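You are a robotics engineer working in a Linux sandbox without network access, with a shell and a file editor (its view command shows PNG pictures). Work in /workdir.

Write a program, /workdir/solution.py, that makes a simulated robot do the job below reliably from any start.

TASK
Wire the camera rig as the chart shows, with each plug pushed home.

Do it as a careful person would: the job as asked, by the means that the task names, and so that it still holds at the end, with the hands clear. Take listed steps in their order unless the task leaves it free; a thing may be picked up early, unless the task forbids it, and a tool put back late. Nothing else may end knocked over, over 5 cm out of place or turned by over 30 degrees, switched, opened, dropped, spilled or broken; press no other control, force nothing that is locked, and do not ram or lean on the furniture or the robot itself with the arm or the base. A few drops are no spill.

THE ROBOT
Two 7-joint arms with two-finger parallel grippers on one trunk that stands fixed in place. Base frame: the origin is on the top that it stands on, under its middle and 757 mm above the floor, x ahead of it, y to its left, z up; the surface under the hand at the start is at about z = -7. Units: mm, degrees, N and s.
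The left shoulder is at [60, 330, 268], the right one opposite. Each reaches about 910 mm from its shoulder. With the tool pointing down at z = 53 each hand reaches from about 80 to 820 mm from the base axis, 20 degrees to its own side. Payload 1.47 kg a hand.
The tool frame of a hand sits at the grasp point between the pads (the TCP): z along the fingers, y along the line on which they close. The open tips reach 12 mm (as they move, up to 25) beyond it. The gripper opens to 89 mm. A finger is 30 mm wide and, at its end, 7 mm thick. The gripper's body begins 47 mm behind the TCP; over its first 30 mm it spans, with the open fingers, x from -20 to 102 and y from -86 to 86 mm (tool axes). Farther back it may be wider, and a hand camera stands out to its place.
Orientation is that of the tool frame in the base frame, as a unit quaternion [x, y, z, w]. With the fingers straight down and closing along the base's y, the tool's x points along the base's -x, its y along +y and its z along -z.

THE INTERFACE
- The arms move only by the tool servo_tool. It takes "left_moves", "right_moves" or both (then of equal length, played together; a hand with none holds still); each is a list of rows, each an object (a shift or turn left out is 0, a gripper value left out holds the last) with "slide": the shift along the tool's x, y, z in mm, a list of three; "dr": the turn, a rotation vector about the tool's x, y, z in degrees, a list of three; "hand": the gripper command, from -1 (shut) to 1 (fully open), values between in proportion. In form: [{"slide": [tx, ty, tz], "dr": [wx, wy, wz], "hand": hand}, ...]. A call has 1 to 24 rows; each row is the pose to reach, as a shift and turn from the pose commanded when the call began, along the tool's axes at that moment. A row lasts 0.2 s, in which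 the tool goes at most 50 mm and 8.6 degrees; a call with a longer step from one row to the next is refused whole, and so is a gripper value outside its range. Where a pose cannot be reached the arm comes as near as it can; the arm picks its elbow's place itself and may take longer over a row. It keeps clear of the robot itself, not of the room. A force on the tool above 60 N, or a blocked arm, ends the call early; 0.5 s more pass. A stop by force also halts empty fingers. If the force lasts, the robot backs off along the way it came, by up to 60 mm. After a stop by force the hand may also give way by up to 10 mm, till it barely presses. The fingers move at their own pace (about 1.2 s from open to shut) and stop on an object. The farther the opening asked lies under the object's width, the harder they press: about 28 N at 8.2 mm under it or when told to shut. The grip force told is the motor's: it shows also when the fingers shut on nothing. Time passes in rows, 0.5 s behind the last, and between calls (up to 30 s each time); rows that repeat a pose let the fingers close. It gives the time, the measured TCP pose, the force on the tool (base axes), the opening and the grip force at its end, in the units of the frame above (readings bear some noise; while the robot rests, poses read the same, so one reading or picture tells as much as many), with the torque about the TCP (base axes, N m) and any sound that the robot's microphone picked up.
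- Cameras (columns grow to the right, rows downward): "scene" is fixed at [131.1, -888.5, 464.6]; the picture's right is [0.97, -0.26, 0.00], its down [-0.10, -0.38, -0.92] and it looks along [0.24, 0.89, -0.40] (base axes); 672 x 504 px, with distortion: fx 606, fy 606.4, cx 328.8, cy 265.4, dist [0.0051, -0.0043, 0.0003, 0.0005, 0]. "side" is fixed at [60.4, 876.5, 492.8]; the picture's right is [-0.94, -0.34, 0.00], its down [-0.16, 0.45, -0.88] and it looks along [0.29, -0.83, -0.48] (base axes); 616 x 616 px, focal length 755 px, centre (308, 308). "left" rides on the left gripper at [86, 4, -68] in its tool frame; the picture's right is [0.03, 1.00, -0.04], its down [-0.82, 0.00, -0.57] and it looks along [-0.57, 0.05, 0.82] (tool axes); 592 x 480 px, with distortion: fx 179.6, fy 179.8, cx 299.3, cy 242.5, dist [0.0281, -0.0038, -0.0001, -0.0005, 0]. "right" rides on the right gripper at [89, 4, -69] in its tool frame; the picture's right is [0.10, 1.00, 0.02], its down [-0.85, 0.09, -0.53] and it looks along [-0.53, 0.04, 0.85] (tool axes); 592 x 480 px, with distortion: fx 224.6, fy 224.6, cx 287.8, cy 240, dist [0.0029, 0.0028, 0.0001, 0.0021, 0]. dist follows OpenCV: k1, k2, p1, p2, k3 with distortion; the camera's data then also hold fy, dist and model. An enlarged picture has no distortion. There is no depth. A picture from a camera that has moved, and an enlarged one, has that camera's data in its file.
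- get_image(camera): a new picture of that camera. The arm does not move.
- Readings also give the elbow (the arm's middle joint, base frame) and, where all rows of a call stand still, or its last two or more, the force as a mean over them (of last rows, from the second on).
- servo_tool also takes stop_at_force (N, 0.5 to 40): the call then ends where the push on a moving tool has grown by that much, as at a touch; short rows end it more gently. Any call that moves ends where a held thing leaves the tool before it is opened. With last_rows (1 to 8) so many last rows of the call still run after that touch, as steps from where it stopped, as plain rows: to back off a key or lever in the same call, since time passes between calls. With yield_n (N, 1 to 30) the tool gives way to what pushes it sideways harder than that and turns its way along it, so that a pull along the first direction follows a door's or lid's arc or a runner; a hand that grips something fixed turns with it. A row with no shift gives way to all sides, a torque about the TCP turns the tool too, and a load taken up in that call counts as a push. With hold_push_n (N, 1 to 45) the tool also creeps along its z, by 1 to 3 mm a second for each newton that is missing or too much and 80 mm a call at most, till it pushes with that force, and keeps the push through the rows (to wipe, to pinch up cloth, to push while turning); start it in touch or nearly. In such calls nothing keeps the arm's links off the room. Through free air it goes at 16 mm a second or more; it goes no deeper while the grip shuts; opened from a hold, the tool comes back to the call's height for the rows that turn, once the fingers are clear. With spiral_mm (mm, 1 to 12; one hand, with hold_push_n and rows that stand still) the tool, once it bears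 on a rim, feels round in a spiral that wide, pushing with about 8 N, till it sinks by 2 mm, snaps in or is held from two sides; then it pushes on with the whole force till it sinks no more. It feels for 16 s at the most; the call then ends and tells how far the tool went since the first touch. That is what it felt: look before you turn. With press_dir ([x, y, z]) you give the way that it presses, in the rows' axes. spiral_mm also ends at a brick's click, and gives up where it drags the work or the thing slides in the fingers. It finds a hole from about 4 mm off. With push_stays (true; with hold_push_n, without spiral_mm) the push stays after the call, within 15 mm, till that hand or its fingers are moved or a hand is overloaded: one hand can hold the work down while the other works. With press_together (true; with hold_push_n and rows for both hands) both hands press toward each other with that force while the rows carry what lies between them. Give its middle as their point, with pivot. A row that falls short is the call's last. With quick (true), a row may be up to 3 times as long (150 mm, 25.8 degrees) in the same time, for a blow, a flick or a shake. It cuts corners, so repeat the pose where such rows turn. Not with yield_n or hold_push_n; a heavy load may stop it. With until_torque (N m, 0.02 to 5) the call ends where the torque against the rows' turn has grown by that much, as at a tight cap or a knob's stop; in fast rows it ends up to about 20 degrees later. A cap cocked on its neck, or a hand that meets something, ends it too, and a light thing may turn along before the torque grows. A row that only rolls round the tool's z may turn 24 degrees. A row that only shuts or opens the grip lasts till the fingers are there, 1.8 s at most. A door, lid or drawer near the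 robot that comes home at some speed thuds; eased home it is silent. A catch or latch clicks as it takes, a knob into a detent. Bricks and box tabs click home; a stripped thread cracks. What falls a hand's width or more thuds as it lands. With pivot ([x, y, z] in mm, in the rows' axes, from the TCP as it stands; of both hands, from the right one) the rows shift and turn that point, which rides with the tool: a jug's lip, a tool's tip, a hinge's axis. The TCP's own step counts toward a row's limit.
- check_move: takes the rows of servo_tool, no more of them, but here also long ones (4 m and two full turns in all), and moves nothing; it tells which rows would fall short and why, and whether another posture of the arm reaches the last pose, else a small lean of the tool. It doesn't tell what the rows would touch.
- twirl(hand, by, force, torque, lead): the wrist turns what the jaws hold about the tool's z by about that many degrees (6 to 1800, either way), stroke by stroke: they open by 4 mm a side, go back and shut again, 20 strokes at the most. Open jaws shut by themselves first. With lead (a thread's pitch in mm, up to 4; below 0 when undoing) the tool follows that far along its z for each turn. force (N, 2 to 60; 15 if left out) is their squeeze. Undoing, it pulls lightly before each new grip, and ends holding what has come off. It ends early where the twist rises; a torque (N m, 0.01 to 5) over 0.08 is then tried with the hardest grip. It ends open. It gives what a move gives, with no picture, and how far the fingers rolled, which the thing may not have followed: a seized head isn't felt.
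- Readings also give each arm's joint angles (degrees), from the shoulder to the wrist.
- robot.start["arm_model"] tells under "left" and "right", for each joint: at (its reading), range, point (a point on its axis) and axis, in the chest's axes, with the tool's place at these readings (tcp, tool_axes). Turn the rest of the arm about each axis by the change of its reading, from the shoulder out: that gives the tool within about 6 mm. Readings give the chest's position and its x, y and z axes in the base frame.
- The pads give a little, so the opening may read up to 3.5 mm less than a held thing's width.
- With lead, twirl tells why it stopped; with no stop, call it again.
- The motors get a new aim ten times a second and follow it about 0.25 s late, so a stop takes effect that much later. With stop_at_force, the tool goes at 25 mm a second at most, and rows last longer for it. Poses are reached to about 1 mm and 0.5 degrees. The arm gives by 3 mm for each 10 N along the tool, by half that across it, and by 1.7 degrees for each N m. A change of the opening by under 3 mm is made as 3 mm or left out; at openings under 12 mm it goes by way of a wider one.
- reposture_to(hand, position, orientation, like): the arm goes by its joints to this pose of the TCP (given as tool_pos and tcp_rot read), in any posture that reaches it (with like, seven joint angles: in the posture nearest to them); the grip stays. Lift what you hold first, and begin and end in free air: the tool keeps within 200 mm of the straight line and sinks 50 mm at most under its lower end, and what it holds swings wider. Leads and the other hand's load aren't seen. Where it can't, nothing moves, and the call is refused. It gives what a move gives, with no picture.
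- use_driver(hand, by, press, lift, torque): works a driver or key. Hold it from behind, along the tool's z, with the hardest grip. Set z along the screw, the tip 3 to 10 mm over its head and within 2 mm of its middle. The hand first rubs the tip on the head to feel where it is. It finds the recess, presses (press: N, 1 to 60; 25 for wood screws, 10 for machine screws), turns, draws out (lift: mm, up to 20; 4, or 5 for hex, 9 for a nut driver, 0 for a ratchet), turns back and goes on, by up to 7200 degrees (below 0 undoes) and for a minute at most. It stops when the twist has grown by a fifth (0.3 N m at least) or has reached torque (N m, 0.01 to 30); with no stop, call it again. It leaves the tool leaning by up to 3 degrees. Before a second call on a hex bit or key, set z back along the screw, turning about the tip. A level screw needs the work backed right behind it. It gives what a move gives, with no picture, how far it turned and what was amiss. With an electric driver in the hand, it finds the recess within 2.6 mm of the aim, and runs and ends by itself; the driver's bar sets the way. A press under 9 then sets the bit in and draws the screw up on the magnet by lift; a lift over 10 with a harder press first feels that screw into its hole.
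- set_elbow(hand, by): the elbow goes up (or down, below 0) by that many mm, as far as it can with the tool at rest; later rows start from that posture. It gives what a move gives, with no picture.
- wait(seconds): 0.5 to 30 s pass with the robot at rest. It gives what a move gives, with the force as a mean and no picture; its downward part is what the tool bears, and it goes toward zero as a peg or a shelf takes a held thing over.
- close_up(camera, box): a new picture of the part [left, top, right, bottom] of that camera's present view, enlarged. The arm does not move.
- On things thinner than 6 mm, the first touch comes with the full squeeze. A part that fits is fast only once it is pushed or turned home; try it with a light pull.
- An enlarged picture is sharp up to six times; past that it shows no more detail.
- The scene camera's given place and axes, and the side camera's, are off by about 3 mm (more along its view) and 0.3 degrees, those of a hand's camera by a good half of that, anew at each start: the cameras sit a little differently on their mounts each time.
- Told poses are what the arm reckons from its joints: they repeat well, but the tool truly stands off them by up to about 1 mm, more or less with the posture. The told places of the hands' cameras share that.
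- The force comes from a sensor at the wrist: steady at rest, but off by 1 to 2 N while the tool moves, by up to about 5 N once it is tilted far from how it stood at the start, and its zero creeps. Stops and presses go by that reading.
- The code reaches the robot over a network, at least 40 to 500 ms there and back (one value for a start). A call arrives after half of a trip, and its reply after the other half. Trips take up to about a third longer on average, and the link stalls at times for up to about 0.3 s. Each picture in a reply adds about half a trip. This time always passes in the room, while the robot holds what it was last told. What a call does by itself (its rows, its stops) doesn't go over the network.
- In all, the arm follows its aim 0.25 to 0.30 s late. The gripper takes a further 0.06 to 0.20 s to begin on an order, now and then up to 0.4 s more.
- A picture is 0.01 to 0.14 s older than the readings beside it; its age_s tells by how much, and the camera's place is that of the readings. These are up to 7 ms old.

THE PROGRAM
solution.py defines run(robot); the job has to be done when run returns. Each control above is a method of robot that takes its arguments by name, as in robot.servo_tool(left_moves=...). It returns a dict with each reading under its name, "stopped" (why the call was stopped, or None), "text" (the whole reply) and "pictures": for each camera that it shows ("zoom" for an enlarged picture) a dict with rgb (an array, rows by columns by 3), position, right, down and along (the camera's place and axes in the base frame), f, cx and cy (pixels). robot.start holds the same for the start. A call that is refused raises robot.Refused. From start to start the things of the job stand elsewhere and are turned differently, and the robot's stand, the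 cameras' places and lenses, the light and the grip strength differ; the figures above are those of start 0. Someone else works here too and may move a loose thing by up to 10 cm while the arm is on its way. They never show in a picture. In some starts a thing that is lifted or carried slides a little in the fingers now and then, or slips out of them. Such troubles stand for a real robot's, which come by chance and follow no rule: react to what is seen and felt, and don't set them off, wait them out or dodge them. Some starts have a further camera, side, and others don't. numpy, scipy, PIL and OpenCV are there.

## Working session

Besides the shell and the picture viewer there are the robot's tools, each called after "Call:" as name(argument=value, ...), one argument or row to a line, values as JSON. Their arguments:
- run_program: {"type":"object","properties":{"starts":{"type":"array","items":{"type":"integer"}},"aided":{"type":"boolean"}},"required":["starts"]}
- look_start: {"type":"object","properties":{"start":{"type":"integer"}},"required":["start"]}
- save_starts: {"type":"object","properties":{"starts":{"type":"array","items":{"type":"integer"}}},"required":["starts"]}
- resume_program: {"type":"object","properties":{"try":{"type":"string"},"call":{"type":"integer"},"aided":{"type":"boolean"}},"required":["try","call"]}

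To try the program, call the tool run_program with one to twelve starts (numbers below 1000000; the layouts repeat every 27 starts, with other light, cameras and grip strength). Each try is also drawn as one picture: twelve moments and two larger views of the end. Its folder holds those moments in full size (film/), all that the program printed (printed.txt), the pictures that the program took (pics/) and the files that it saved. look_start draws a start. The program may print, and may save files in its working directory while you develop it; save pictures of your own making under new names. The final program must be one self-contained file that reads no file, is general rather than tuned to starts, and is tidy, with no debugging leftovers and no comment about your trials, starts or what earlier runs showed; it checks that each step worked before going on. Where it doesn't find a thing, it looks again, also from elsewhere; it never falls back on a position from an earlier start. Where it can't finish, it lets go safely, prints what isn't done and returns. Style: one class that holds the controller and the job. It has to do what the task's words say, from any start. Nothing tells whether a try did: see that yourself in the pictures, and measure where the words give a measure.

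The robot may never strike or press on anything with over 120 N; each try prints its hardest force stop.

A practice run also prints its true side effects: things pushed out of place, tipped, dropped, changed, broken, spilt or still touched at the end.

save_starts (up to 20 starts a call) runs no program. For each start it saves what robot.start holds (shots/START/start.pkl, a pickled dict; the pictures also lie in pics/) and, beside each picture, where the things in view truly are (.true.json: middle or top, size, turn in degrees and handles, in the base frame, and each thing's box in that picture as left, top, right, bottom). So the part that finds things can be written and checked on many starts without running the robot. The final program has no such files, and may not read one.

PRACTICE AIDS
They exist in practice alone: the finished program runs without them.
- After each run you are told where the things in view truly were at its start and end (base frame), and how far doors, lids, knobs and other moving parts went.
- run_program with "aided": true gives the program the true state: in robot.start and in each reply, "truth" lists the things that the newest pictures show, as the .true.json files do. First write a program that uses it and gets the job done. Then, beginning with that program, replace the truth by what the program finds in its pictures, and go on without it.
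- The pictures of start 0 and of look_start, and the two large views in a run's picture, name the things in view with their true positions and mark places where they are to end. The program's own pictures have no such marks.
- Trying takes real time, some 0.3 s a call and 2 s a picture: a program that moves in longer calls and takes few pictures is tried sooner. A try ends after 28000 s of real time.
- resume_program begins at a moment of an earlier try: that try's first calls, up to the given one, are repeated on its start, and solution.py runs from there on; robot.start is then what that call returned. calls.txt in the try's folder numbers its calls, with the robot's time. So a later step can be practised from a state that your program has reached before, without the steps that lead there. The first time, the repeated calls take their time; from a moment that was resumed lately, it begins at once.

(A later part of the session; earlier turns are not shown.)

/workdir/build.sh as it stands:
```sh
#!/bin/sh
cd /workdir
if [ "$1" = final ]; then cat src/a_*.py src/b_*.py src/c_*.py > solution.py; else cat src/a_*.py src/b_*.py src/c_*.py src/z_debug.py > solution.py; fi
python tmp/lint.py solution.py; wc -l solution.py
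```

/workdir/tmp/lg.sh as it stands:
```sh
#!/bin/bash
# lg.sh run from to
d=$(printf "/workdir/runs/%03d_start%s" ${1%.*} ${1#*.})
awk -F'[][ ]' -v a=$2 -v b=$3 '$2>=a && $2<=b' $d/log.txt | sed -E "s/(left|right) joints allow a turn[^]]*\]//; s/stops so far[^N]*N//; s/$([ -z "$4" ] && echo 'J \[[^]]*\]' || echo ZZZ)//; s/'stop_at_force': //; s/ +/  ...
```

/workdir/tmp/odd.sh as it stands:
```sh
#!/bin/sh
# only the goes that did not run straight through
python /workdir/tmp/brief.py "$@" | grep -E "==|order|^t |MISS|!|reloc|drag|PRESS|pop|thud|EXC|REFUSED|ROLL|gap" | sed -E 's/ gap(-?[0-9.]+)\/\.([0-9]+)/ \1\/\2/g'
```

```bash
cd /workdir && tmp/lg.sh 18.37 166 215 | grep -v free_place | cut -c1-170; echo; tmp/lg.sh 18.40 178 202 | grep -v free_place| cut -c1-170; echo;  tmp/lg.sh 18.40 340 392 | grep -v free_place| cut -c1-170
```

```text
[166 317] . l 1 [401.4 30.6 46.3] F [17.6 -9.7 -14.4] w 18.9 26.1 
[167 318] . l 1 [400.7 30.9 46.4] F [18.6 -10.1 -14.5] w 18.9 26.2 
[168 320] . l 1 [389.0 33.1 47.6] F [0.5 0.6 -0.1] w 18.9 25.8 heard: pop
[168 320] HOOK pulled 8 1
[169 321] . l 1 [389.0 33.2 47.4] F [0.4 0.5 -0.1] w 27.9 0.0 
[170 326] . l 11 {np.float64(6.0)} [389.8 33.6 144.5] F [0.5 0.7 0.0] w 27.9 0.1 heard: thud
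[171 331] . l 16 [281.0 589.4 280.4] F [0.5 0.6 -0.2] w 27.9 0.0 
[172 334] . r 12 [357.1 -194.5 142.4] F [-0.4 -0.3 0.0] w 27.9 0.0 
[173 334] fit gap [-0.5 0.6 0.1 -1.3 0.3 -0.2] 0.71 true None
[173 334] < gap 0.53
[174 337] . r 12 [279.8 -590.3 280.8] F [0.0 0.1 -0.3] w 27.9 0.1 
[175 342] . l 16 [401.2 31.5 141.2] F [0.4 0.5 -0.2] w 27.9 0.1 
[176 342] fit gap [-6.3 -0. 0. -0.8 0. -0.3] 0.06 true None
[176 342] < gap None
[177 344] . l 3 [417.9 115.4 143.4] F [0.6 0.5 -0.2] w 27.9 0.1 
[178 344] fit gap [-0.7 0.2 -0.1 0.2 0.1 0.1] 0.78 true None
[178 344] < gap 0.67
[179 346] . l 5 [451.9 291.2 143.0] F [0.3 0.7 -0.1] w 27.9 0.0 
[180 346] fit gap [-1.4 0.4 -0.1 0.2 0.2 0.2] 0.76 true None
[180 346] < gap 1.41
[180 346] > press_home [{name=USB 2 colour=white place=[426.7 25.1 25.9] filled=True} 0.00]
[181 349] . l 8 [401.8 29.7 142.4] F [0.2 0.5 -0.6] w 27.9 0.1 
[182 350] . l 1 [401.7 29.9 142.1] F [0.3 0.9 -0.3] w 27.9 0.1 
[183 351] . l 2 [402.6 30.6 76.2] F [0.3 0.6 -0.5] w 27.9 0.0 
[184 354] . l 11 {6.0} [400.6 29.1 45.4] F [0.3 0.6 -0.3] w 27.9 0.0 
[185 355] . l 1 [400.6 29.0 45.4] F [0.3 0.7 -0.1] w 0.0 21.2 
[186 356] . l 1 [400.6 29.0 45.3] F [0.4 0.8 -0.3] w 27.9 0.0 
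[187 361] . l 11 {np.float64(6.0)} [400.3 29.9 143.0] F [0.4 0.6 -0.1] w 27.9 0.0 
[187 361] < check_plugs None
[188 366] . l 16 [282.6 589.3 280.2] F [0.5 0.6 -0.1] w 27.9 0.1 
[189 370] . r 12 [272.8 -145.4 374.8] F [-0.1 -0.2 -0.4] w 27.9 0.0 
[191 370] < search [{colour=white pose=[401.1 29.5 -0.8 29.5 0. 0. ] score=1.32}]
[192 374] . r 12 [279.2 -588.4 281.1] F [-0.1 -0.3 -0.3] w 27.9 0.0 
[193 379] . l 16 [403.3 32.3 142.8] F [0.3 0.6 -0.1] w 27.9 0.2 
[194 379] fit gap [-4.9 -0.6 -0. 0.3 0. -0.2] 0.07 true None
[194 379] < gap None
[194 379] > plug_in [{colour=white pose=[401.1 29.5 -0.8 29.5 0. 0. ] score=1.32} {name=USB 2 colour=white place=[426.7 25.1 25.9] filled=False}]
[195 382] . l 6 [360.7 6.0 142.8] F [0.5 0.8 -0.2] w 27.9 0.0 
[196 382] landing 0 [0. 0. 0.] 9.0
[198 383] . l 1 [360.8 6.1 142.7] F [0.5 0.8 0.0] w 16.7 0.1 
[199 385] . l 5 [360.8 7.2 38.9] F [0.4 0.8 0.1] w 16.7 0.0 
[200 387] . l 9 {4.0} [360.7 6.3 18.7] F [0.3 0.7 -0.2] w 16.7 0.1 
[201 389] . l 1 [360.6 6.3 18.6] F [0.4 0.8 0.0] w 3.7 25.6 
[201 389] < grip True
[201 389] < fetch {hand=left grip=[360.7 6.9 17.9 26.5 0. 0. ] part=cord direct=False roll=0.00 back_out=0 behind=46.30 drag=False cost=9.04 slide=0.00}
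[202 391] . l 5 {6.0} [317.7 15.0 22.1] F [0.6 0.9 -0.2] w 3.7 25.9 
[202 391] > lay_down [left [315.8 92.5 18.9 -13.5 0. 0. ] [317.7 15. 22.1 26.5 0.2 0.2]]
[203 399] . l 12 {10.0} [315.8 92.2 30.6] F [0.3 1.0 -0.2] w 3.7 26.1 
[203 399] < carry True
[204 400] . l 4 {10.0} [315.8 92.4 21.1] F [0.4 1.0 -0.2] w 3.7 26.0 
[205 402] . l 1 [315.7 92.5 21.0] F [0.5 0.8 -0.1] w 38.4 0.1 
[206 407] . l 14 {np.float64(6.0)} [315.8 92.3 143.0] F [0.6 1.0 0.0] w 38.4 0.1 
[207 412] . l 14 [278.0 588.3 281.6] F [0.5 1.0 -0.1] w 38.4 0.0 
[208 416] . r 12 [272.7 -144.9 373.8] F [0.0 -0.6 0.0] w 27.9 0.1 
[210 416] < search [{colour=white pose=[354.5 97.2 -0.8 35.8 0. 0. ] score=1.32}]
[210 416] > plug_in [{colour=white pose=[354.5 97.2 -0.8 35.8 0. 0. ] score=1.32} {name=USB 2 colour=white place=[426.7 25.1 25.9] filled=False}]
[211 420] . r 12 [281.4 -588.8 278.9] F [-0.1 -0.2 0.0] w 27.9 0.0 
[212 424] . l 14 [348.4 94.2 140.8] F [0.5 1.0 0.1] w 38.4 0.1 
[214 427] . l 3 [301.3 158.0 141.5] F [0.6 0.9 0.0] w 38.4 0.1 
[215 427] fit close_look [-2. -0.8 -0.5 -0.4 -2.9 -2. ] 0.88 true None
[215 427] < close_look {colour=white pose=[355.3 95.5 -0.8 33.9 0. 0. ]}
[215 427] landing 11 [0. 0. 0.] 9.0

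[178 348] . l 17 [390.6 -0.3 141.3] F [-0.1 1.5 -0.3] w 28.1 0.0 
[179 348] fit gap [ 0.1 -0. 0.1 0.2 0.3 -0.1] 0.70 true None
[179 348] < gap -0.07
[180 350] . l 3 [381.8 80.2 140.5] F [-0.5 0.9 0.5] w 28.1 0.1 
[181 350] fit gap [-8.8 0.8 -0. -1. -0. 0.5] 0.23 true None
[181 350] < gap 8.75
[181 350] > press_home [{name=USB 1 colour=blue place=[405.7 84.1 23.9] filled=True} 8.75]
[182 352] . l 1 [372.0 80.0 140.2] F [-0.1 1.0 0.1] w 28.1 0.1 
[183 353] . l 1 [372.3 80.0 140.3] F [0.1 0.9 -0.3] w 28.1 0.0 
[184 354] . l 2 [371.5 80.6 74.5] F [0.5 0.9 0.0] w 28.1 0.1 
[185 356] . l 11 {6.0} [372.7 80.3 43.4] F [-0.4 0.8 -0.1] w 28.1 0.1 
[186 358] . l 1 [372.5 80.5 43.3] F [0.0 1.2 -0.2] w 0.0 21.7 
[187 360] . l 1 [372.5 80.5 43.3] F [0.1 0.2 -0.2] w 28.1 0.0 
[188 364] . l 11 {np.float64(6.0)} [373.3 80.2 141.3] F [-0.4 0.8 -0.2] w 28.1 0.1 
[188 364] < check_plugs None
[189 366] . l 7 [278.6 148.2 370.1] F [-0.3 1.0 -0.3] w 28.1 0.0 
[191 366] < search [{colour=blue pose=[239.8 316.7 -3. 63.5 0. 0. ] score=1.33} {colour=blue pose=[369.2 83. -3. -11.3 0. 0. ] score=1.31}]
[192 370] . l 7 [380.8 82.7 140.7] F [-0.2 1.2 -0.2] w 28.1 0.1 
[193 370] fit gap [-8.8 1.4 -0. -1.8 -0.1 -0.2] 0.22 true None
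[193 370] < gap 8.81
[193 370] > press_home [{name=USB 1 colour=blue place=[405.7 84.1 23.9] filled=False} 8.81]
[194 371] . l 1 [371.9 79.9 141.1] F [-0.3 0.5 0.0] w 28.1 0.3 
[195 372] . l 1 [372.3 80.8 140.8] F [0.0 0.4 -0.3] w 28.1 0.0 
[196 373] . l 2 [371.7 80.2 73.7] F [-0.2 0.6 -0.4] w 28.1 0.0 
[197 376] . l 11 {6.0} [371.8 79.8 44.2] F [-0.1 0.3 -0.1] w 28.1 0.0 
[198 378] . l 1 [371.8 79.8 44.2] F [0.0 0.6 0.2] w 0.0 22.7 
[199 379] . l 1 [372.8 79.5 44.2] F [-0.4 0.5 0.1] w 28.1 0.0 
[200 384] . l 11 {np.float64(6.0)} [372.0 79.6 139.5] F [-0.3 0.8 0.2] w 28.1 0.0 
[201 387] . l 7 [277.1 147.2 371.0] F [-0.1 0.3 0.0] w 28.1 0.1 

[340 682] < search [{colour=yellow pose=[ 437.9 -378.4 -3. -0.1 0. 0. ] score=1.25}]
[340 682] > plug_in [{colour=yellow pose=[ 437.9 -378.4 -3. -0.1 0. 0. ] score=1.25} {name=LOAD CELL colour=yellow place=[ 457. -365.1 23.7] filled=False}]
[341 686] . r 9 [392.1 -374.7 141.0] F [-0.5 0.5 0.0] w 22.9 0.0 
[342 686] landing 8 [0. 0. 0.] 9.0
[344 687] . r 1 [392.1 -374.8 141.0] F [-0.2 0.4 0.0] w 16.8 0.0 
[345 689] . r 5 [393.8 -367.2 37.9] F [-0.1 0.3 0.3] w 16.8 0.0 
[346 692] . r 9 {4.0} [394.0 -367.4 16.3] F [0.0 0.4 0.7] w 17.1 0.1 stopped in row 9 FORCE
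[347 693] . r 1 [393.9 -367.0 16.2] F [0.0 2.0 0.1] w 6.4 27.7 
[348 694] . r 1 [393.9 -368.2 16.4] F [-0.1 0.4 0.1] w 16.8 0.1 
[349 701] . r 14 {np.float64(6.0)} [393.5 -367.5 139.5] F [-0.1 0.2 0.4] w 16.8 0.1 
[349 701] < grip False
[349 701] < fetch None
[350 704] . r 9 [312.5 -149.8 370.2] F [-0.4 0.6 0.6] w 16.8 0.0 
[352 704] < search [{colour=yellow pose=[ 438. -379. -3. 0.1 0. 0. ] score=1.25}]
[353 708] . r 9 [432.4 -367.2 142.5] F [-0.6 0.5 0.4] w 16.8 0.1 
[354 708] fit gap [-10.7 1.2 -0.1 -1.8 0. -0. ] 0.75 true None
[354 708] < gap 10.70
[354 708] > press_home [{name=LOAD CELL colour=yellow place=[ 457. -365.1 23.7] filled=False} 10.70]
[355 709] . r 1 [421.7 -368.9 140.2] F [-0.4 0.5 0.4] w 16.8 0.1 
[356 710] . r 1 [421.8 -368.9 140.2] F [-0.3 0.6 0.2] w 22.9 0.0 
[357 711] . r 2 [421.5 -369.2 74.0] F [-0.7 0.5 0.4] w 22.9 0.0 
[358 714] . r 11 {6.0} [421.6 -368.8 43.4] F [-0.1 0.7 0.3] w 22.9 0.1 
[359 716] . r 1 [421.5 -368.9 43.3] F [-0.5 0.6 0.3] w 12.5 28.1 
[360 717] . r 1 [421.9 -368.8 43.6] F [-10.9 -2.5 8.4] w 12.5 27.9 
[361 718] . r 1 [422.6 -368.8 43.6] F [-13.9 -2.7 4.6] w 12.5 28.1 
[362 718] . r 1 [424.2 -368.7 44.2] F [-13.6 -2.0 1.0] w 12.5 28.0 
[363 719] . r 1 [424.2 -368.8 44.2] F [-21.4 -3.6 5.5] w 12.5 27.9 
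[364 720] . r 1 [424.2 -368.8 44.2] F [-24.5 -3.3 4.1] w 12.5 28.1 
[365 721] . r 1 [424.2 -368.8 44.1] F [-30.5 -4.5 4.0] w 12.5 27.7 
[366 722] . r 1 [424.2 -368.8 44.1] F [-34.2 -5.6 2.5] w 12.5 27.6 
[367 723] . r 1 [424.2 -368.8 44.1] F [-37.6 -5.9 2.5] w 12.5 27.7 
[368 724] . r 1 [424.2 -368.8 44.1] F [-41.0 -5.1 1.5] w 12.5 27.6 
[369 725] . r 1 [424.2 -368.7 44.1] F [-46.2 -7.1 3.9] w 12.5 27.8 
[370 726] . r 1 [424.2 -368.7 44.1] F [-47.1 -6.4 2.3] w 12.5 28.1 
[371 727] . r 1 [424.2 -368.9 44.1] F [-51.0 -8.2 2.0] w 12.5 28.3 
[372 728] . r 1 [423.9 -368.9 44.0] F [-30.3 -2.4 0.5] w 12.5 27.8 
[373 728] . r 1 [423.9 -368.9 44.0] F [-19.5 -0.4 2.2] w 12.5 27.2 
[374 729] . r 1 [423.9 -368.9 44.0] F [-11.0 1.7 -0.7] w 12.5 28.3 
[374 729] < push False
[375 731] . r 1 [423.9 -368.9 44.0] F [-0.1 0.5 0.2] w 22.3 0.1 
[376 736] . r 11 {np.float64(6.0)} [427.2 -370.5 142.9] F [-0.1 0.2 0.1] w 22.3 0.1 
[377 739] . r 9 [312.1 -149.1 370.5] F [-0.3 0.1 0.7] w 22.3 0.0 
[379 739] < search [{colour=yellow pose=[ 438.4 -380.4 -3. 1.2 0. 0. ] score=1.21}]
[379 739] > plug_in [{colour=yellow pose=[ 438.4 -380.4 -3. 1.2 0. 0. ] score=1.21} {name=LOAD CELL colour=yellow place=[ 457. -365.1 23.7] filled=False}]
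[380 742] . r 9 [373.9 -367.7 139.8] F [0.2 0.8 0.1] w 22.3 0.1 
[381 742] landing 1 [0. 0. 0.] 9.0
[383 744] . r 1 [373.8 -368.0 140.6] F [-0.1 0.2 0.1] w 17.1 0.1 
[384 746] . r 5 [377.1 -363.0 37.2] F [-0.2 0.3 -0.1] w 17.1 0.0 
[385 749] . r 9 {4.0} [376.4 -364.1 16.3] F [-0.4 -0.2 1.0] w 17.1 0.0 stopped in row 9 FORCE
[386 750] . r 1 [376.9 -364.1 16.4] F [1.8 0.5 0.5] w 2.9 28.2 
[386 750] < grip True
[386 750] < fetch {hand=right grip=[ 377. -364. 15.7 -31.8 0. 0. ] part=cord direct=False roll=0.00 back_out=0 behind=66.30 drag=False cost=12.28 slide=0.00}
[387 753] . r 6 {6.0} [327.1 -369.8 20.6] F [-0.3 0.5 -0.1] w 2.9 27.9 
[387 753] > lay_down [right [ 316.3 -332.8 16.7 -26.6 0. 0. ] [ 327.1 -369.8 20.6 -31.7 -0.2 -0.1]]
[388 759] . r 8 {10.0} [316.4 -332.7 28.6] F [-0.1 0.3 0.0] w 2.9 28.2 
[388 759] < carry True
[389 760] . r 4 {10.0} [316.3 -333.0 18.5] F [-0.3 0.0 0.1] w 2.9 27.7 
[390 762] . r 1 [316.2 -332.9 18.5] F [-0.3 0.0 0.4] w 37.7 0.2 
[391 767] . r 13 {np.float64(6.0)} [315.7 -332.6 140.2] F [-0.4 0.0 0.2] w 37.7 0.0 
[392 770] . r 8 [312.2 -149.9 369.9] F [-0.5 0.1 0.7] w 37.7 0.1 
```

```bash
cd /workdir && ./build.sh && cp -r src tmp/src_019
```

```text
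1592 solution.py
```

Call:
run_program(
  starts=[32,51,36,38,42,44,45,46,47,48,49,50],
)

```text
start 32: the program ran to its end; ended at 1042 s after 495 calls; force stops 0; side effects: none; picture: runs/019_start32/film.png
truly, at the start (base frame, mm): red lead middle [288.0, 182.0, -3.0]; red plug middle [399.0, 263.0, 0.0], turned -72.0 degrees; red plug middle [426.0, 180.0, 0.0], turned -72.0 degrees; blue lead middle [227.0, 275.0, -3.0]; blue plug middle [270.0, 403.0, 0.0], turned -46.0 degrees; blue plug middle [359.0, 307.0, 0.0], turned -37.0 degrees; black lead middle [295.0, 51.0, -2.0]; black plug middle [443.0, 106.0, 0.0], turned -80.0 degrees; black plug middle [372.0, 30.0, 0.0], turned -58.0 degrees; green lead middle [308.0, -255.0, -3.0]; green plug middle [437.0, -237.0, 0.0], turned -62.0 degrees; green plug middle [396.0, -159.0, 0.0], turned -62.0 degrees; white lead middle [277.0, 40.0, 0.0]; white plug middle [370.0, -50.0, 0.0], turned -104.0 degrees; white plug middle [415.0, 79.0, 0.0], turned -91.0 degrees; yellow lead middle [266.0, -407.0, -3.0]
truly, at the end (base frame, mm): red lead middle [369.0, 255.0, 14.0]; red plug middle [460.0, 418.0, 26.0], turned -86.0 degrees; red plug middle [478.0, 131.0, 26.0], turned -86.0 degrees; blue lead middle [359.0, 213.0, 12.0]; blue plug middle [456.0, 323.0, 27.0], turned -86.0 degrees; blue plug middle [470.0, 90.0, 26.0], turned -88.0 degrees; black lead middle [365.0, 107.0, 11.0]; black plug middle [462.0, 228.0, 26.0], turned -86.0 degrees; black plug middle [473.0, 49.0, 26.0], turned -86.0 degrees; green lead middle [374.0, -105.0, 6.0]; green plug middle [489.0, -171.0, 26.0], turned -87.0 degrees; green plug middle [477.0, 9.0, 26.0], turned -87.0 degrees; white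 lead middle [382.0, -141.0, 8.0]; white plug middle [492.0, -265.0, 26.0], turned -88.0 degrees; white plug middle [478.0, -32.0, 26.0], turned -86.0 degrees; yellow lead middle [395.0, -221.0, 10.0]
All twelve plugs are home.

start 51: the program ran to its end; ended at 1458 s after 656 calls; force stops 0; side effects: none; picture: runs/019_start51/film.png
truly, at the start (base frame, mm): red lead middle [273.0, 199.0, -6.0]; red plug middle [411.0, 203.0, -2.0], turned -107.0 degrees; red plug middle [385.0, 119.0, -2.0], turned -107.0 degrees; blue lead middle [323.0, 491.0, -6.0]; blue plug middle [443.0, 423.0, -2.0], turned -122.0 degrees; blue plug middle [345.0, 368.0, -2.0], turned -155.0 degrees; black lead middle [245.0, 115.0, -5.0]; black plug middle [318.0, 176.0, -2.0], turned -111.0 degrees; black plug middle [399.0, 60.0, -2.0], turned -96.0 degrees; green lead middle [143.0, -46.0, -6.0]; green plug middle [224.0, -128.0, -2.0], turned -97.0 degrees; green plug middle [291.0, -39.0, -2.0], turned -110.0 degrees; white lead middle [256.0, -43.0, -3.0]; white plug middle [368.0, -95.0, -2.0], turned -98.0 degrees; white plug middle [380.0, -8.0, -2.0], turned -98.0 degrees; yellow lead middle [88.0, -207.0, -6.0]
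truly, at the end (base frame, mm): red lead middle [401.0, 306.0, 9.0]; red plug middle [540.0, 412.0, 25.0], turned -105.0 degrees; red plug middle [467.0, 138.0, 25.0], turned -105.0 degrees; blue lead middle [372.0, 242.0, 7.0]; blue plug middle [506.0, 323.0, 25.0], turned -105.0 degrees; blue plug middle [446.0, 101.0, 24.0], turned -109.0 degrees; black lead middle [348.0, 176.0, 7.0]; black plug middle [482.0, 231.0, 25.0], turned -105.0 degrees; black plug middle [436.0, 58.0, 25.0], turned -106.0 degrees; green lead middle [290.0, -43.0, 6.0]; green plug middle [381.0, -156.0, 25.0], turned -105.0 degrees; green plug middle [427.0, 16.0, 24.0], turned -104.0 degrees; white lead middle [282.0, -122.0, 10.0]; white plug middle [354.0, -247.0, 25.0], turned -106.0 degrees; white plug middle [414.0, -24.0, 25.0], turned -104.0 degrees; yellow lead middle [274.0, -176.0, 8.0]
All twelve plugs are home.

start 36: the program ran to its end; ended at 950 s after 456 calls; force stops 0; side effects: none; picture: runs/019_start36/film.png
truly, at the start (base frame, mm): red lead middle [305.0, 376.0, 3.0]; red plug middle [426.0, 344.0, 5.0], turned -124.0 degrees; red plug middle [413.0, 287.0, 5.0], turned -123.0 degrees; blue lead middle [270.0, 411.0, 1.0]; blue plug middle [348.0, 513.0, 4.0], turned -58.0 degrees; blue plug middle [395.0, 439.0, 4.0], turned -58.0 degrees; black lead middle [314.0, 154.0, 1.0]; black plug middle [432.0, 204.0, 5.0], turned -87.0 degrees; black plug middle [437.0, 116.0, 5.0], turned -87.0 degrees; green lead middle [213.0, -21.0, 1.0]; green plug middle [328.0, -30.0, 4.0], turned -85.0 degrees; green plug middle [340.0, 4.0, 4.0], turned -87.0 degrees; white lead middle [306.0, 143.0, 2.0]; white plug middle [392.0, 36.0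, 4.0], turned -130.0 degrees; white plug middle [443.0, 174.0, 4.0], turned -100.0 degrees; yellow lead middle [257.0, -302.0, 1.0]
truly, at the end (base frame, mm): red lead middle [375.0, 325.0, 15.0]; red plug middle [477.0, 480.0, 31.0], turned -90.0 degrees; red plug middle [476.0, 194.0, 31.0], turned -90.0 degrees; blue lead middle [361.0, 281.0, 15.0]; blue plug middle [467.0, 385.0, 31.0], turned -90.0 degrees; blue plug middle [466.0, 153.0, 31.0], turned -91.0 degrees; black lead middle [352.0, 204.0, 12.0]; black plug middle [467.0, 290.0, 30.0], turned -90.0 degrees; black plug middle [466.0, 111.0, 30.0], turned -91.0 degrees; green lead middle [351.0, -24.0, 12.0]; green plug middle [466.0, -110.0, 31.0], turned -91.0 degrees; green plug middle [467.0, 69.0, 31.0], turned -90.0 degrees; white lead middle [357.0, -90.0, 14.0]; white plug middle [463.0, -204.0, 31.0], turned -91.0 degrees; white plug middle [465.0, 28.0, 30.0], turned -90.0 degrees; yellow lead middle [367.0, -155.0, 14.0]
All twelve plugs are home.

start 38: the program ran to its end; ended at 765 s after 373 calls; force stops 0; side effects: none; picture: runs/019_start38/film.png
truly, at the start (base frame, mm): red lead middle [315.0, 356.0, 1.0]; red plug middle [440.0, 349.0, 4.0], turned -114.0 degrees; red plug middle [442.0, 301.0, 4.0], turned -96.0 degrees; blue lead middle [364.0, 451.0, 0.0]; blue plug middle [447.0, 542.0, 4.0], turned -59.0 degrees; blue plug middle [504.0, 446.0, 4.0], turned -83.0 degrees; black lead middle [315.0, 202.0, 0.0]; black plug middle [422.0, 247.0, 4.0], turned -102.0 degrees; black plug middle [446.0, 131.0, 4.0], turned -106.0 degrees; green lead middle [201.0, -90.0, 1.0]; green plug middle [319.0, -122.0, 4.0], turned -77.0 degrees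; green plug middle [321.0, -68.0, 4.0], turned -115.0 degrees; white lead middle [327.0, 19.0, 0.0]; white plug middle [442.0, -37.0, 4.0], turned -87.0 degrees; white plug middle [438.0, 100.0, 4.0], turned -37.0 degrees; yellow lead middle [210.0, -191.0, 0.0]
truly, at the end (base frame, mm): red lead middle [438.0, 331.0, 15.0]; red plug middle [564.0, 463.0, 31.0], turned -98.0 degrees; red plug middle [523.0, 181.0, 31.0], turned -98.0 degrees; blue lead middle [426.0, 288.0, 16.0]; blue plug middle [540.0, 370.0, 31.0], turned -98.0 degrees; blue plug middle [508.0, 141.0, 30.0], turned -99.0 degrees; black lead middle [401.0, 204.0, 11.0]; black plug middle [526.0, 276.0, 30.0], turned -97.0 degrees; black plug middle [502.0, 99.0, 30.0], turned -99.0 degrees; green lead middle [370.0, -19.0, 11.0]; green plug middle [472.0, -120.0, 30.0], turned -98.0 degrees; green plug middle [498.0, 57.0, 30.0], turned -97.0 degrees; white lead middle [368.0, -75.0, 13.0]; white plug middle [457.0, -213.0, 30.0], turned -102.0 degrees; white plug middle [489.0, 15.0, 31.0], turned -97.0 degrees; yellow lead middle [368.0, -155.0, 15.0]
All twelve plugs are home.

start 42: the program ran to its end; ended at 965 s after 508 calls; force stops 2, the hardest at 74 N; side effects: none; picture: runs/019_start42/film.png
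truly, at the start (base frame, mm): red lead middle [203.0, 122.0, 1.0]; red plug middle [295.0, 180.0, 4.0], turned -96.0 degrees; red plug middle [362.0, 102.0, 4.0], turned -85.0 degrees; blue lead middle [273.0, 391.0, 1.0]; blue plug middle [414.0, 400.0, 4.0], turned -129.0 degrees; blue plug middle [338.0, 268.0, 4.0], turned -129.0 degrees; black lead middle [296.0, 23.0, 1.0]; black plug middle [421.0, 44.0, 4.0], turned -84.0 degrees; black plug middle [378.0, -88.0, 4.0], turned -127.0 degrees; green lead middle [193.0, -196.0, 1.0]; green plug middle [302.0, -176.0, 4.0], turned -72.0 degrees; green plug middle [300.0, -105.0, 5.0], turned -52.0 degrees; white lead middle [293.0, -98.0, 1.0]; white plug middle [420.0, -118.0, 4.0], turned -79.0 degrees; white plug middle [403.0, -32.0, 4.0], turned -79.0 degrees; yellow lead middle [292.0, -286.0, 1.0]
truly, at the end (base frame, mm): red lead middle [348.0, 244.0, 13.0]; red plug middle [444.0, 390.0, 31.0], turned -85.0 degrees; red plug middle [465.0, 108.0, 31.0], turned -86.0 degrees; blue lead middle [343.0, 169.0, 15.0]; blue plug middle [441.0, 295.0, 32.0], turned -85.0 degrees; blue plug middle [459.0, 64.0, 31.0], turned -86.0 degrees; black lead middle [342.0, 117.0, 14.0]; black plug middle [448.0, 200.0, 31.0], turned -84.0 degrees; black plug middle [463.0, 22.0, 31.0], turned -86.0 degrees; green lead middle [395.0, -159.0, 55.0]; green plug middle [480.0, -199.0, 31.0], turned -83.0 degrees; green plug middle [466.0, -21.0, 31.0], turned -83.0 degrees; white lead middle [370.0, -186.0, 15.0]; white plug middle [486.0, -293.0, 31.0], turned -86.0 degrees; white plug middle [469.0, -63.0, 31.0], turned -85.0 degrees; yellow lead middle [388.0, -248.0, 13.0]
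All twelve plugs are home.

start 44: the program ran to its end; ended at 792 s after 442 calls; force stops 0; side effects: none; picture: runs/019_start44/film.png
truly, at the start (base frame, mm): red lead middle [256.0, 215.0, -6.0]; red plug middle [391.0, 237.0, -2.0], turned -110.0 degrees; red plug middle [377.0, 151.0, -2.0], turned -102.0 degrees; blue lead middle [275.0, 331.0, -6.0]; blue plug middle [383.0, 380.0, -2.0], turned -53.0 degrees; blue plug middle [401.0, 308.0, -2.0], turned -89.0 degrees; black lead middle [320.0, -38.0, -5.0]; black plug middle [395.0, 78.0, -2.0], turned -55.0 degrees; black plug middle [451.0, -36.0, -2.0], turned -50.0 degrees; green lead middle [327.0, -166.0, -6.0]; green plug middle [417.0, -269.0, -2.0], turned -135.0 degrees; green plug middle [420.0, -219.0, -2.0], turned -150.0 degrees; white lead middle [302.0, -49.0, -5.0]; white plug middle [423.0, -132.0, -2.0], turned -120.0 degrees; white plug middle [410.0, -34.0, -2.0], turned -106.0 degrees; yellow lead middle [257.0, -431.0, -6.0]
truly, at the end (base frame, mm): red lead middle [388.0, 230.0, 7.0]; red plug middle [500.0, 371.0, 24.0], turned -93.0 degrees; red plug middle [484.0, 88.0, 24.0], turned -93.0 degrees; blue lead middle [371.0, 169.0, 6.0]; blue plug middle [485.0, 276.0, 23.0], turned -93.0 degrees; blue plug middle [473.0, 46.0, 25.0], turned -94.0 degrees; black lead middle [361.0, 103.0, 6.0]; black plug middle [480.0, 181.0, 24.0], turned -92.0 degrees; black plug middle [470.0, 3.0, 24.0], turned -93.0 degrees; green lead middle [349.0, -126.0, 6.0]; green plug middle [461.0, -218.0, 24.0], turned -94.0 degrees; green plug middle [470.0, -40.0, 24.0], turned -92.0 degrees; white lead middle [352.0, -189.0, 6.0]; white plug middle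 [454.0, -312.0, 24.0], turned -93.0 degrees; white plug middle [466.0, -82.0, 23.0], turned -92.0 degrees; yellow lead middle [359.0, -260.0, 9.0]
All twelve plugs are home.

start 45: the program ran to its end; ended at 827 s after 412 calls; force stops 0; side effects: none; picture: runs/019_start45/film.png
truly, at the start (base frame, mm): red lead middle [188.0, 122.0, 1.0]; red plug middle [320.0, 183.0, 5.0], turned -77.0 degrees; red plug middle [312.0, 99.0, 5.0], turned -63.0 degrees; blue lead middle [221.0, 373.0, 1.0]; blue plug middle [346.0, 423.0, 5.0], turned -107.0 degrees; blue plug middle [306.0, 237.0, 5.0], turned -144.0 degrees; black lead middle [256.0, 108.0, 2.0]; black plug middle [400.0, 135.0, 5.0], turned -97.0 degrees; black plug middle [343.0, 23.0, 5.0], turned -119.0 degrees; green lead middle [213.0, -218.0, 2.0]; green plug middle [351.0, -171.0, 5.0], turned -51.0 degrees; green plug middle [240.0, -87.0, 5.0], turned -48.0 degrees; white lead middle [308.0, -192.0, 1.0]; white plug middle [436.0, -204.0, 5.0], turned -76.0 degrees; white plug middle [414.0, -119.0, 5.0], turned -76.0 degrees; yellow lead middle [223.0, -353.0, 1.0]
truly, at the end (base frame, mm): red lead middle [316.0, 198.0, 13.0]; red plug middle [404.0, 350.0, 31.0], turned -82.0 degrees; red plug middle [440.0, 68.0, 31.0], turned -83.0 degrees; blue lead middle [314.0, 125.0, 14.0]; blue plug middle [406.0, 254.0, 31.0], turned -82.0 degrees; blue plug middle [436.0, 25.0, 31.0], turned -84.0 degrees; black lead middle [317.0, 50.0, 13.0]; black plug middle [419.0, 160.0, 31.0], turned -82.0 degrees; black plug middle [442.0, -17.0, 31.0], turned -84.0 degrees; green lead middle [346.0, -170.0, 13.0]; green plug middle [472.0, -236.0, 31.0], turned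 -83.0 degrees; green plug middle [449.0, -59.0, 31.0], turned -82.0 degrees; white lead middle [360.0, -228.0, 16.0]; white plug middle [482.0, -331.0, 32.0], turned -83.0 degrees; white plug middle [453.0, -101.0, 31.0], turned -82.0 degrees; yellow lead middle [380.0, -297.0, 15.0]
All twelve plugs are home.

start 46: the program ran to its end; ended at 1103 s after 523 calls; force stops 0; side effects: none; picture: runs/019_start46/film.png
truly, at the start (base frame, mm): red lead middle [389.0, 369.0, -2.0]; red plug middle [526.0, 369.0, 1.0], turned -109.0 degrees; red plug middle [500.0, 285.0, 1.0], turned -109.0 degrees; blue lead middle [328.0, 448.0, -2.0]; blue plug middle [443.0, 508.0, 1.0], turned -84.0 degrees; blue plug middle [454.0, 416.0, 1.0], turned -80.0 degrees; black lead middle [334.0, 156.0, -3.0]; black plug middle [462.0, 147.0, 1.0], turned -113.0 degrees; black plug middle [427.0, 66.0, 1.0], turned -113.0 degrees; green lead middle [275.0, 16.0, -2.0]; green plug middle [327.0, -103.0, 1.0], turned -138.0 degrees; green plug middle [392.0, -44.0, 1.0], turned -135.0 degrees; white lead middle [291.0, 104.0, -1.0]; white plug middle [393.0, 31.0, 1.0], turned -102.0 degrees; white plug middle [422.0, 110.0, 1.0], turned -104.0 degrees; yellow lead middle [184.0, -196.0, -3.0]
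truly, at the end (base frame, mm): red lead middle [471.0, 364.0, 11.0]; red plug middle [610.0, 488.0, 27.0], turned -104.0 degrees; red plug middle [537.0, 213.0, 27.0], turned -105.0 degrees; blue lead middle [451.0, 327.0, 11.0]; blue plug middle [577.0, 399.0, 27.0], turned -105.0 degrees; blue plug middle [517.0, 176.0, 27.0], turned -106.0 degrees; black lead middle [420.0, 227.0, 10.0]; black plug middle [552.0, 307.0, 27.0], turned -103.0 degrees; black plug middle [506.0, 134.0, 27.0], turned -104.0 degrees; green lead middle [386.0, -17.0, 18.0]; green plug middle [451.0, -80.0, 27.0], turned -105.0 degrees; green plug middle [496.0, 93.0, 27.0], turned -103.0 degrees; white lead middle [372.0, -18.0, 14.0]; white plug middle [424.0, -170.0, 27.0], turned -108.0 degrees; white plug middle [484.0, 53.0, 28.0], turned -105.0 degrees; yellow lead middle [345.0, -97.0, 11.0]
All twelve plugs are home.

start 47: the program ran to its end; ended at 787 s after 406 calls; force stops 0; side effects: none; picture: runs/019_start47/film.png
truly, at the start (base frame, mm): red lead middle [278.0, 268.0, -2.0]; red plug middle [412.0, 299.0, 2.0], turned -96.0 degrees; red plug middle [403.0, 212.0, 2.0], turned -96.0 degrees; blue lead middle [244.0, 319.0, -1.0]; blue plug middle [335.0, 352.0, 2.0], turned -142.0 degrees; blue plug middle [374.0, 245.0, 2.0], turned -100.0 degrees; black lead middle [210.0, 20.0, -1.0]; black plug middle [338.0, 104.0, 2.0], turned -73.0 degrees; black plug middle [308.0, -4.0, 3.0], turned -57.0 degrees; green lead middle [295.0, -118.0, -2.0]; green plug middle [422.0, -159.0, 2.0], turned -99.0 degrees; green plug middle [410.0, -110.0, 2.0], turned -104.0 degrees; white lead middle [279.0, 11.0, -2.0]; white plug middle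 [385.0, -7.0, 2.0], turned -69.0 degrees; white plug middle [406.0, 76.0, 2.0], turned -80.0 degrees; yellow lead middle [269.0, -407.0, -2.0]
truly, at the end (base frame, mm): red lead middle [367.0, 299.0, 12.0]; red plug middle [470.0, 446.0, 28.0], turned -89.0 degrees; red plug middle [476.0, 160.0, 28.0], turned -89.0 degrees; blue lead middle [357.0, 227.0, 9.0]; blue plug middle [462.0, 350.0, 28.0], turned -87.0 degrees; blue plug middle [467.0, 118.0, 28.0], turned -90.0 degrees; black lead middle [350.0, 165.0, 12.0]; black plug middle [463.0, 255.0, 28.0], turned -88.0 degrees; black plug middle [467.0, 76.0, 28.0], turned -89.0 degrees; green lead middle [361.0, -75.0, 10.0]; green plug middle [475.0, -144.0, 28.0], turned -89.0 degrees; green plug middle [471.0, 35.0, 28.0], turned -88.0 degrees; white lead middle [366.0, -114.0, 12.0]; white plug middle [475.0, -239.0, 28.0], turned -89.0 degrees; white plug middle [469.0, -6.0, 28.0], turned -90.0 degrees; yellow lead middle [377.0, -192.0, 15.0]
All twelve plugs are home.

start 48: the program ran to its end; ended at 767 s after 378 calls; force stops 0; side effects: none; picture: runs/019_start48/film.png
truly, at the start (base frame, mm): red lead middle [340.0, 314.0, -4.0]; red plug middle [488.0, 377.0, 0.0], turned -83.0 degrees; red plug middle [442.0, 229.0, 0.0], turned -111.0 degrees; blue lead middle [297.0, 506.0, -4.0]; blue plug middle [415.0, 456.0, 0.0], turned -134.0 degrees; blue plug middle [378.0, 428.0, 0.0], turned -106.0 degrees; black lead middle [293.0, 148.0, -4.0]; black plug middle [419.0, 182.0, 0.0], turned -94.0 degrees; black plug middle [400.0, 144.0, 0.0], turned -60.0 degrees; green lead middle [252.0, -35.0, -2.0]; green plug middle [307.0, -125.0, 0.0], turned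 -101.0 degrees; green plug middle [392.0, -77.0, 0.0], turned -135.0 degrees; white lead middle [307.0, 25.0, -4.0]; white plug middle [395.0, -5.0, 0.0], turned -58.0 degrees; white plug middle [440.0, 72.0, 0.0], turned -69.0 degrees; yellow lead middle [194.0, -217.0, -4.0]
truly, at the end (base frame, mm): red lead middle [437.0, 353.0, 7.0]; red plug middle [563.0, 482.0, 25.0], turned -99.0 degrees; red plug middle [516.0, 198.0, 25.0], turned -100.0 degrees; blue lead middle [413.0, 292.0, 11.0]; blue plug middle [537.0, 389.0, 26.0], turned -97.0 degrees; blue plug middle [501.0, 159.0, 26.0], turned -101.0 degrees; black lead middle [396.0, 228.0, 8.0]; black plug middle [524.0, 296.0, 26.0], turned -99.0 degrees; black plug middle [494.0, 119.0, 26.0], turned -99.0 degrees; green lead middle [361.0, 6.0, 7.0]; green plug middle [460.0, -99.0, 25.0], turned -99.0 degrees; green plug middle [490.0, 78.0, 25.0], turned -98.0 degrees; white lead middle [359.0, -52.0, 8.0]; white plug middle [443.0, -191.0, 24.0], turned -102.0 degrees; white plug middle [482.0, 38.0, 25.0], turned -99.0 degrees; yellow lead middle [359.0, -125.0, 10.0]
All twelve plugs are home.

start 49: the program ran to its end; ended at 859 s after 461 calls; force stops 0; side effects: none; picture: runs/019_start49/film.png
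truly, at the start (base frame, mm): red lead middle [256.0, 333.0, 2.0]; red plug middle [399.0, 267.0, 6.0], turned -148.0 degrees; red plug middle [289.0, 214.0, 6.0], turned -140.0 degrees; blue lead middle [227.0, 441.0, 2.0]; blue plug middle [347.0, 481.0, 5.0], turned -93.0 degrees; blue plug middle [348.0, 387.0, 5.0], turned -96.0 degrees; black lead middle [264.0, 86.0, 2.0]; black plug middle [380.0, 182.0, 6.0], turned -67.0 degrees; black plug middle [371.0, 65.0, 6.0], turned -59.0 degrees; green lead middle [349.0, -76.0, 2.0]; green plug middle [378.0, -173.0, 5.0], turned -142.0 degrees; green plug middle [451.0, -170.0, 5.0], turned -109.0 degrees; white lead middle [286.0, 6.0, 4.0]; white plug middle [414.0, -11.0, 6.0], turned -62.0 degrees; white plug middle [379.0, 114.0, 5.0], turned -59.0 degrees; yellow lead middle [318.0, -379.0, 2.0]
truly, at the end (base frame, mm): red lead middle [327.0, 264.0, 17.0]; red plug middle [401.0, 434.0, 32.0], turned -80.0 degrees; red plug middle [449.0, 155.0, 32.0], turned -80.0 degrees; blue lead middle [323.0, 200.0, 12.0]; blue plug middle [407.0, 338.0, 31.0], turned -80.0 degrees; blue plug middle [446.0, 111.0, 32.0], turned -81.0 degrees; black lead middle [326.0, 136.0, 12.0]; black plug middle [423.0, 244.0, 32.0], turned -79.0 degrees; black plug middle [454.0, 69.0, 32.0], turned -80.0 degrees; green lead middle [381.0, -66.0, 13.0]; green plug middle [493.0, -149.0, 32.0], turned -81.0 degrees; green plug middle [463.0, 27.0, 32.0], turned -79.0 degrees; white lead middle [380.0, -137.0, 13.0]; white plug middle [507.0, -243.0, 32.0], turned -82.0 degrees; white plug middle [468.0, -15.0, 32.0], turned -81.0 degrees; yellow lead middle [406.0, -217.0, 17.0]
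All twelve plugs are home.

start 50: the program ran to its end; ended at 810 s after 436 calls; force stops 0; side effects: none; picture: runs/019_start50/film.png
truly, at the start (base frame, mm): red lead middle [256.0, 181.0, -5.0]; red plug middle [354.0, 251.0, -2.0], turned -71.0 degrees; red plug middle [404.0, 197.0, -2.0], turned -83.0 degrees; blue lead middle [233.0, 399.0, -5.0]; blue plug middle [339.0, 486.0, -2.0], turned -62.0 degrees; blue plug middle [361.0, 350.0, -2.0], turned -97.0 degrees; black lead middle [238.0, 58.0, -4.0]; black plug middle [338.0, 140.0, -2.0], turned -70.0 degrees; black plug middle [367.0, 57.0, -1.0], turned -72.0 degrees; green lead middle [236.0, -155.0, -5.0]; green plug middle [351.0, -191.0, -2.0], turned -56.0 degrees; green plug middle [355.0, -124.0, -2.0], turned -105.0 degrees; white lead middle [287.0, -15.0, -3.0]; white plug middle [406.0, -88.0, -2.0], turned -110.0 degrees; white plug middle [391.0, -28.0, -2.0], turned -125.0 degrees; yellow lead middle [265.0, -329.0, -5.0]
truly, at the end (base frame, mm): red lead middle [358.0, 272.0, 9.0]; red plug middle [453.0, 424.0, 25.0], turned -90.0 degrees; red plug middle [452.0, 141.0, 25.0], turned -90.0 degrees; blue lead middle [335.0, 212.0, 7.0]; blue plug middle [442.0, 328.0, 25.0], turned -90.0 degrees; blue plug middle [442.0, 98.0, 25.0], turned -90.0 degrees; black lead middle [327.0, 137.0, 6.0]; black plug middle [442.0, 233.0, 25.0], turned -89.0 degrees; black plug middle [442.0, 55.0, 25.0], turned -90.0 degrees; green lead middle [331.0, -90.0, 6.0]; green plug middle [444.0, -167.0, 25.0], turned -90.0 degrees; green plug middle [444.0, 12.0, 25.0], turned -88.0 degrees; white lead middle [336.0, -135.0, 7.0]; white plug middle [442.0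, -261.0, 25.0], turned -90.0 degrees; white plug middle [442.0, -31.0, 25.0], turned -90.0 degrees; yellow lead middle [344.0, -213.0, 10.0]
All twelve plugs are home.
```

```bash
cd /workdir && tmp/odd.sh runs/019* | sed -E 's/( -?[0-9.]+\/[0-9]+){10,}//' | cut -c1-170 | grep -v choose_order; grep -c reposture runs/019*/calls.txt | tr '\n' ' '; grep -n -E "above 60|force stop|exceed|too high" runs/019_start42/log.txt | head
```

```text
== runs/019_start32
119 whi(424,54,47) 1.35>USB 2 c.71(z2,p-6,r6) L332@35 L-ROLL-out-reloc
139 whi(466,-79,-6) 1.35>USB 2 c.82 L349@40 R-out H(2,0,2).62 !insert
159 whi(441,-114,-16) 1.31>USB 2 c.65(z2,p-7,r-2) L302@-30 R-out H(7,1,3).67 P(2,0,0) !push H(5,3,6).79 P(2,0,1) snap
418 yel(344,-135,55) 1.20>FORCE L9@0 Rb-cord-out-reloc
436 yel(424,-93,46) 1.33>FORCE c.76 L78@-35 R-out H(-0,2,1).82 P(6,0,1) snap
t 1042 ])} real 1438 cpu 20
== runs/019_start36
206 whi(395,35,-40) 1.13>CAMERA B L-cord-out-reloc
222 whi(389,142,52) 1.26>USB 2 c.77(z5,p-10,r-10) L91@-45 !grip MISS
332 red(405,294,-42) 1.26>STOP Lb-cord-out-reloc
409 blu(360,508,78) 1.18>CAMERA A c.89 L H(-1,1,-4).90 P(2,0,1) snap
t 950 ])} real 1166 cpu 20
== runs/019_start38
105 whi(450,93,80) 1.08>USB 2 !grip MISS
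119 whi(450,92,82) 1.04>USB 2 L-cord-out-drag
325 yel(309,-263,-76) 1.31>LOAD CEL c.78 R H(-0,1,-1).96 snap
t 765 1])} real 857 cpu 18
== runs/019_start42
188 blu(420,359,43) 1.28>CAMERA A L1@0 L-cord-reloc
308 gre(352,-231,0) 1.23>NETWORK L3@0 R-cord-out-reloc
353 whi(422,-115,15) 1.18>CAMERA B c.76 MISS
393 whi(424,-118,15) 1.06>CAMERA B !reach L3@-0 R-cord-out-reloc
419 whi(422,-211,-19) 0.88>CAMERA B c.73 L151@10 R !carry !insert
440 whi(427,-269,-28) 1.15>CAMERA B R-cord-out-drag
456 whi(320,-147,-54) 1.31>CAMERA B c.92 R H(-1,2,-4).92 P(2,0,0) snap
t 965 ])} real 1250 cpu 23
== runs/019_start44
92 gre(422,-219,-58) 1.33>LAN R-cord-reloc
181 whi(432,-19,51) 1.16>USB 2 R-cord-out-drag
299 blu(401,306,0) 0.98>USB 1 L-cord-out-reloc
393 yel(372,-400,-63) 1.27>LOAD CEL c.82 R H(-1,0,-1).00 P(4,0,0) snap
t 792 2])} real 998 cpu 18
== runs/019_start45
232 blu(391,185,4) 1.34>CAMERA A L-cord-reloc
348 whi(443,-202,17) 1.34>CAMERA B R-cord-reloc
363 whi(425,-301,-27) 1.31>CAMERA B c.79 R H(-1,1,-4).78 P(1,0,2) snap
t 827 ])} real 1042 cpu 17
== runs/019_start46
135 bla(427,62,-43) 1.25>DC IN c.81(z-1,p-1,r46) L H(-1,1,-3).87 P(3,0,-2) !push H(-6,1,5).78 !insert
177 bla(443,147,-23) 1.23>DC IN L-cord-reloc
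194 bla(429,63,-44) 1.24>DC IN c.86(z-1,p-0,r41) L H(-6,-0,1).31 !insert
218 bla(449,146,-16) 1.23>DC IN L-cord-reloc
404 whi(369,218,74) 1.10>USB 2 c.81 L104@10 L H(-9,0,-4).81 !insert
474 yel(283,-222,-68) 1.31>LOAD CEL c.85 R H(-0,-0,1).81 snap
t 1103 ])} real 1369 cpu 21
== runs/019_start47
215 bla(364,-71,-67) 1.19>DC IN c.86(z2,p-6,r44) L137@-35 !grip MISS
232 bla(367,-79,-74) 1.16>DC IN R-cord-reloc
351 yel(402,-350,-63) 1.30>LOAD CEL c.88 R H(0,1,0).86 snap
t 787  ])} real 995 cpu 18
== runs/019_start48
207 blu(426,440,54) 1.24>CAMERA A c.70 L197@-55 !grip MISS
267 whi(477,51,41) 1.34>USB 2 L-cord-reloc
330 yel(290,-257,-64) 1.32>LOAD CEL c.84 R H(-0,1,-0).89 snap
t 767 2])} real 859 cpu 18
== runs/019_start49
274 blu(347,385,-8) 1.04>USB 1 L-cord-out-reloc
322 blu(321,371,64) 0.91>CAMERA A c.75 MISS
337 blu(321,371,64) 0.90>CAMERA A L8@-0 L-cord-out-drag
405 yel(439,-320,-37) 1.30>LOAD CEL c.79 R H(-1,1,-2).96 P(5,2,0) snap
t 859 ])} real 1078 cpu 20
== runs/019_start50
274 whi(347,88,64) 1.29>USB 2 c.83(z2,p-7,r-1) L54@0 L H(-5,0,1).95 P(0,1,0) !push H(-15,0,2).90 !insert
365 yel(424,-304,-23) 1.29>FORCE R-cord-reloc
380 yel(375,-95,37) 1.30>FORCE c.85 L55@0 R H(-1,1,-3).96 snap
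t 810 ])} real 1051 cpu 18
== runs/019_start51
 !reach
189 whi(388,-97,3) 1.31>CAMERA B L10@0 R-cord-out-drag
249 blu(377,336,-51) 1.04>USB 1 Lb-cord-out-reloc
308 blu(448,410,51) 1.04>CAMERA A L-cord-out-reloc
343 yel(196,-253,-38) 1.33>FORCE !reach !reach !reach !reach !reach !reach MISS
354 yel(196,-253,-37) 1.32>FORCE !reach !reach !reach !reach !reach !reach MISS
365 yel(196,-253,-38) 1.32>FORCE !reach !reach !reach !reach !reach !reach MISS
376 yel(193,-282,-24) 1.13>LOAD CEL MISS
379 yel(192,-282,-24) 1.13>LOAD CEL MISS
382 yel(196,-253,-38) 1.33>FORCE !reach !reach !reach !reach !reach !reach MISS
393 yel(196,-253,-38) 1.32>FORCE !reach !reach !reach !reach !reach !reach !reach MISS
427 yel(196,-253,-37) 1.31>FORCE !reach !reach !reach !reach !reach !reach MISS
438 yel(196,-253,-38) 1.33>FORCE !reach !reach !reach !reach !reach !reach !reach MISS
450 yel(196,-253,-38) 1.33>FORCE !reach !reach !reach !reach !reach !reach !reach MISS
462 yel(192,-281,-24) 1.12>LOAD CEL MISS
465 yel(192,-282,-24) 1.12>LOAD CEL MISS
468 yel(196,-253,-37) 1.32>FORCE !reach !reach !reach !reach !reach !reach MISS
479 yel(196,-253,-37) 1.31>FORCE !reach !reach !reach !reach !reach !reach MISS
512 yel(196,-253,-38) 1.33>FORCE L7@0 L-cord-drag !reach !reach
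531 yel(178,-220,-53) 1.34>FORCE L-cord-drag
588 yel(156,-250,-90) 1.29>LOAD CEL !reach L-cord-reloc
608 yel(271,-302,-60) 1.30>LOAD CEL c.83 R H(0,0,1).82 snap
t 1458 ])} real 1375 cpu 35
runs/019_start32/calls.txt:4 runs/019_start36/calls.txt:2 runs/019_start38/calls.txt:5 runs/019_start42/calls.txt:5 runs/019_start44/calls.txt:4 runs/019_start45/calls.txt:2 runs/019_start46/calls.txt:10 runs/019_start47/calls.txt:4 runs/019_start48/calls.txt:4 runs/019_start49/calls.txt:5 runs/019_start50/calls.txt:3 runs/019_start51/calls.txt:6 
```

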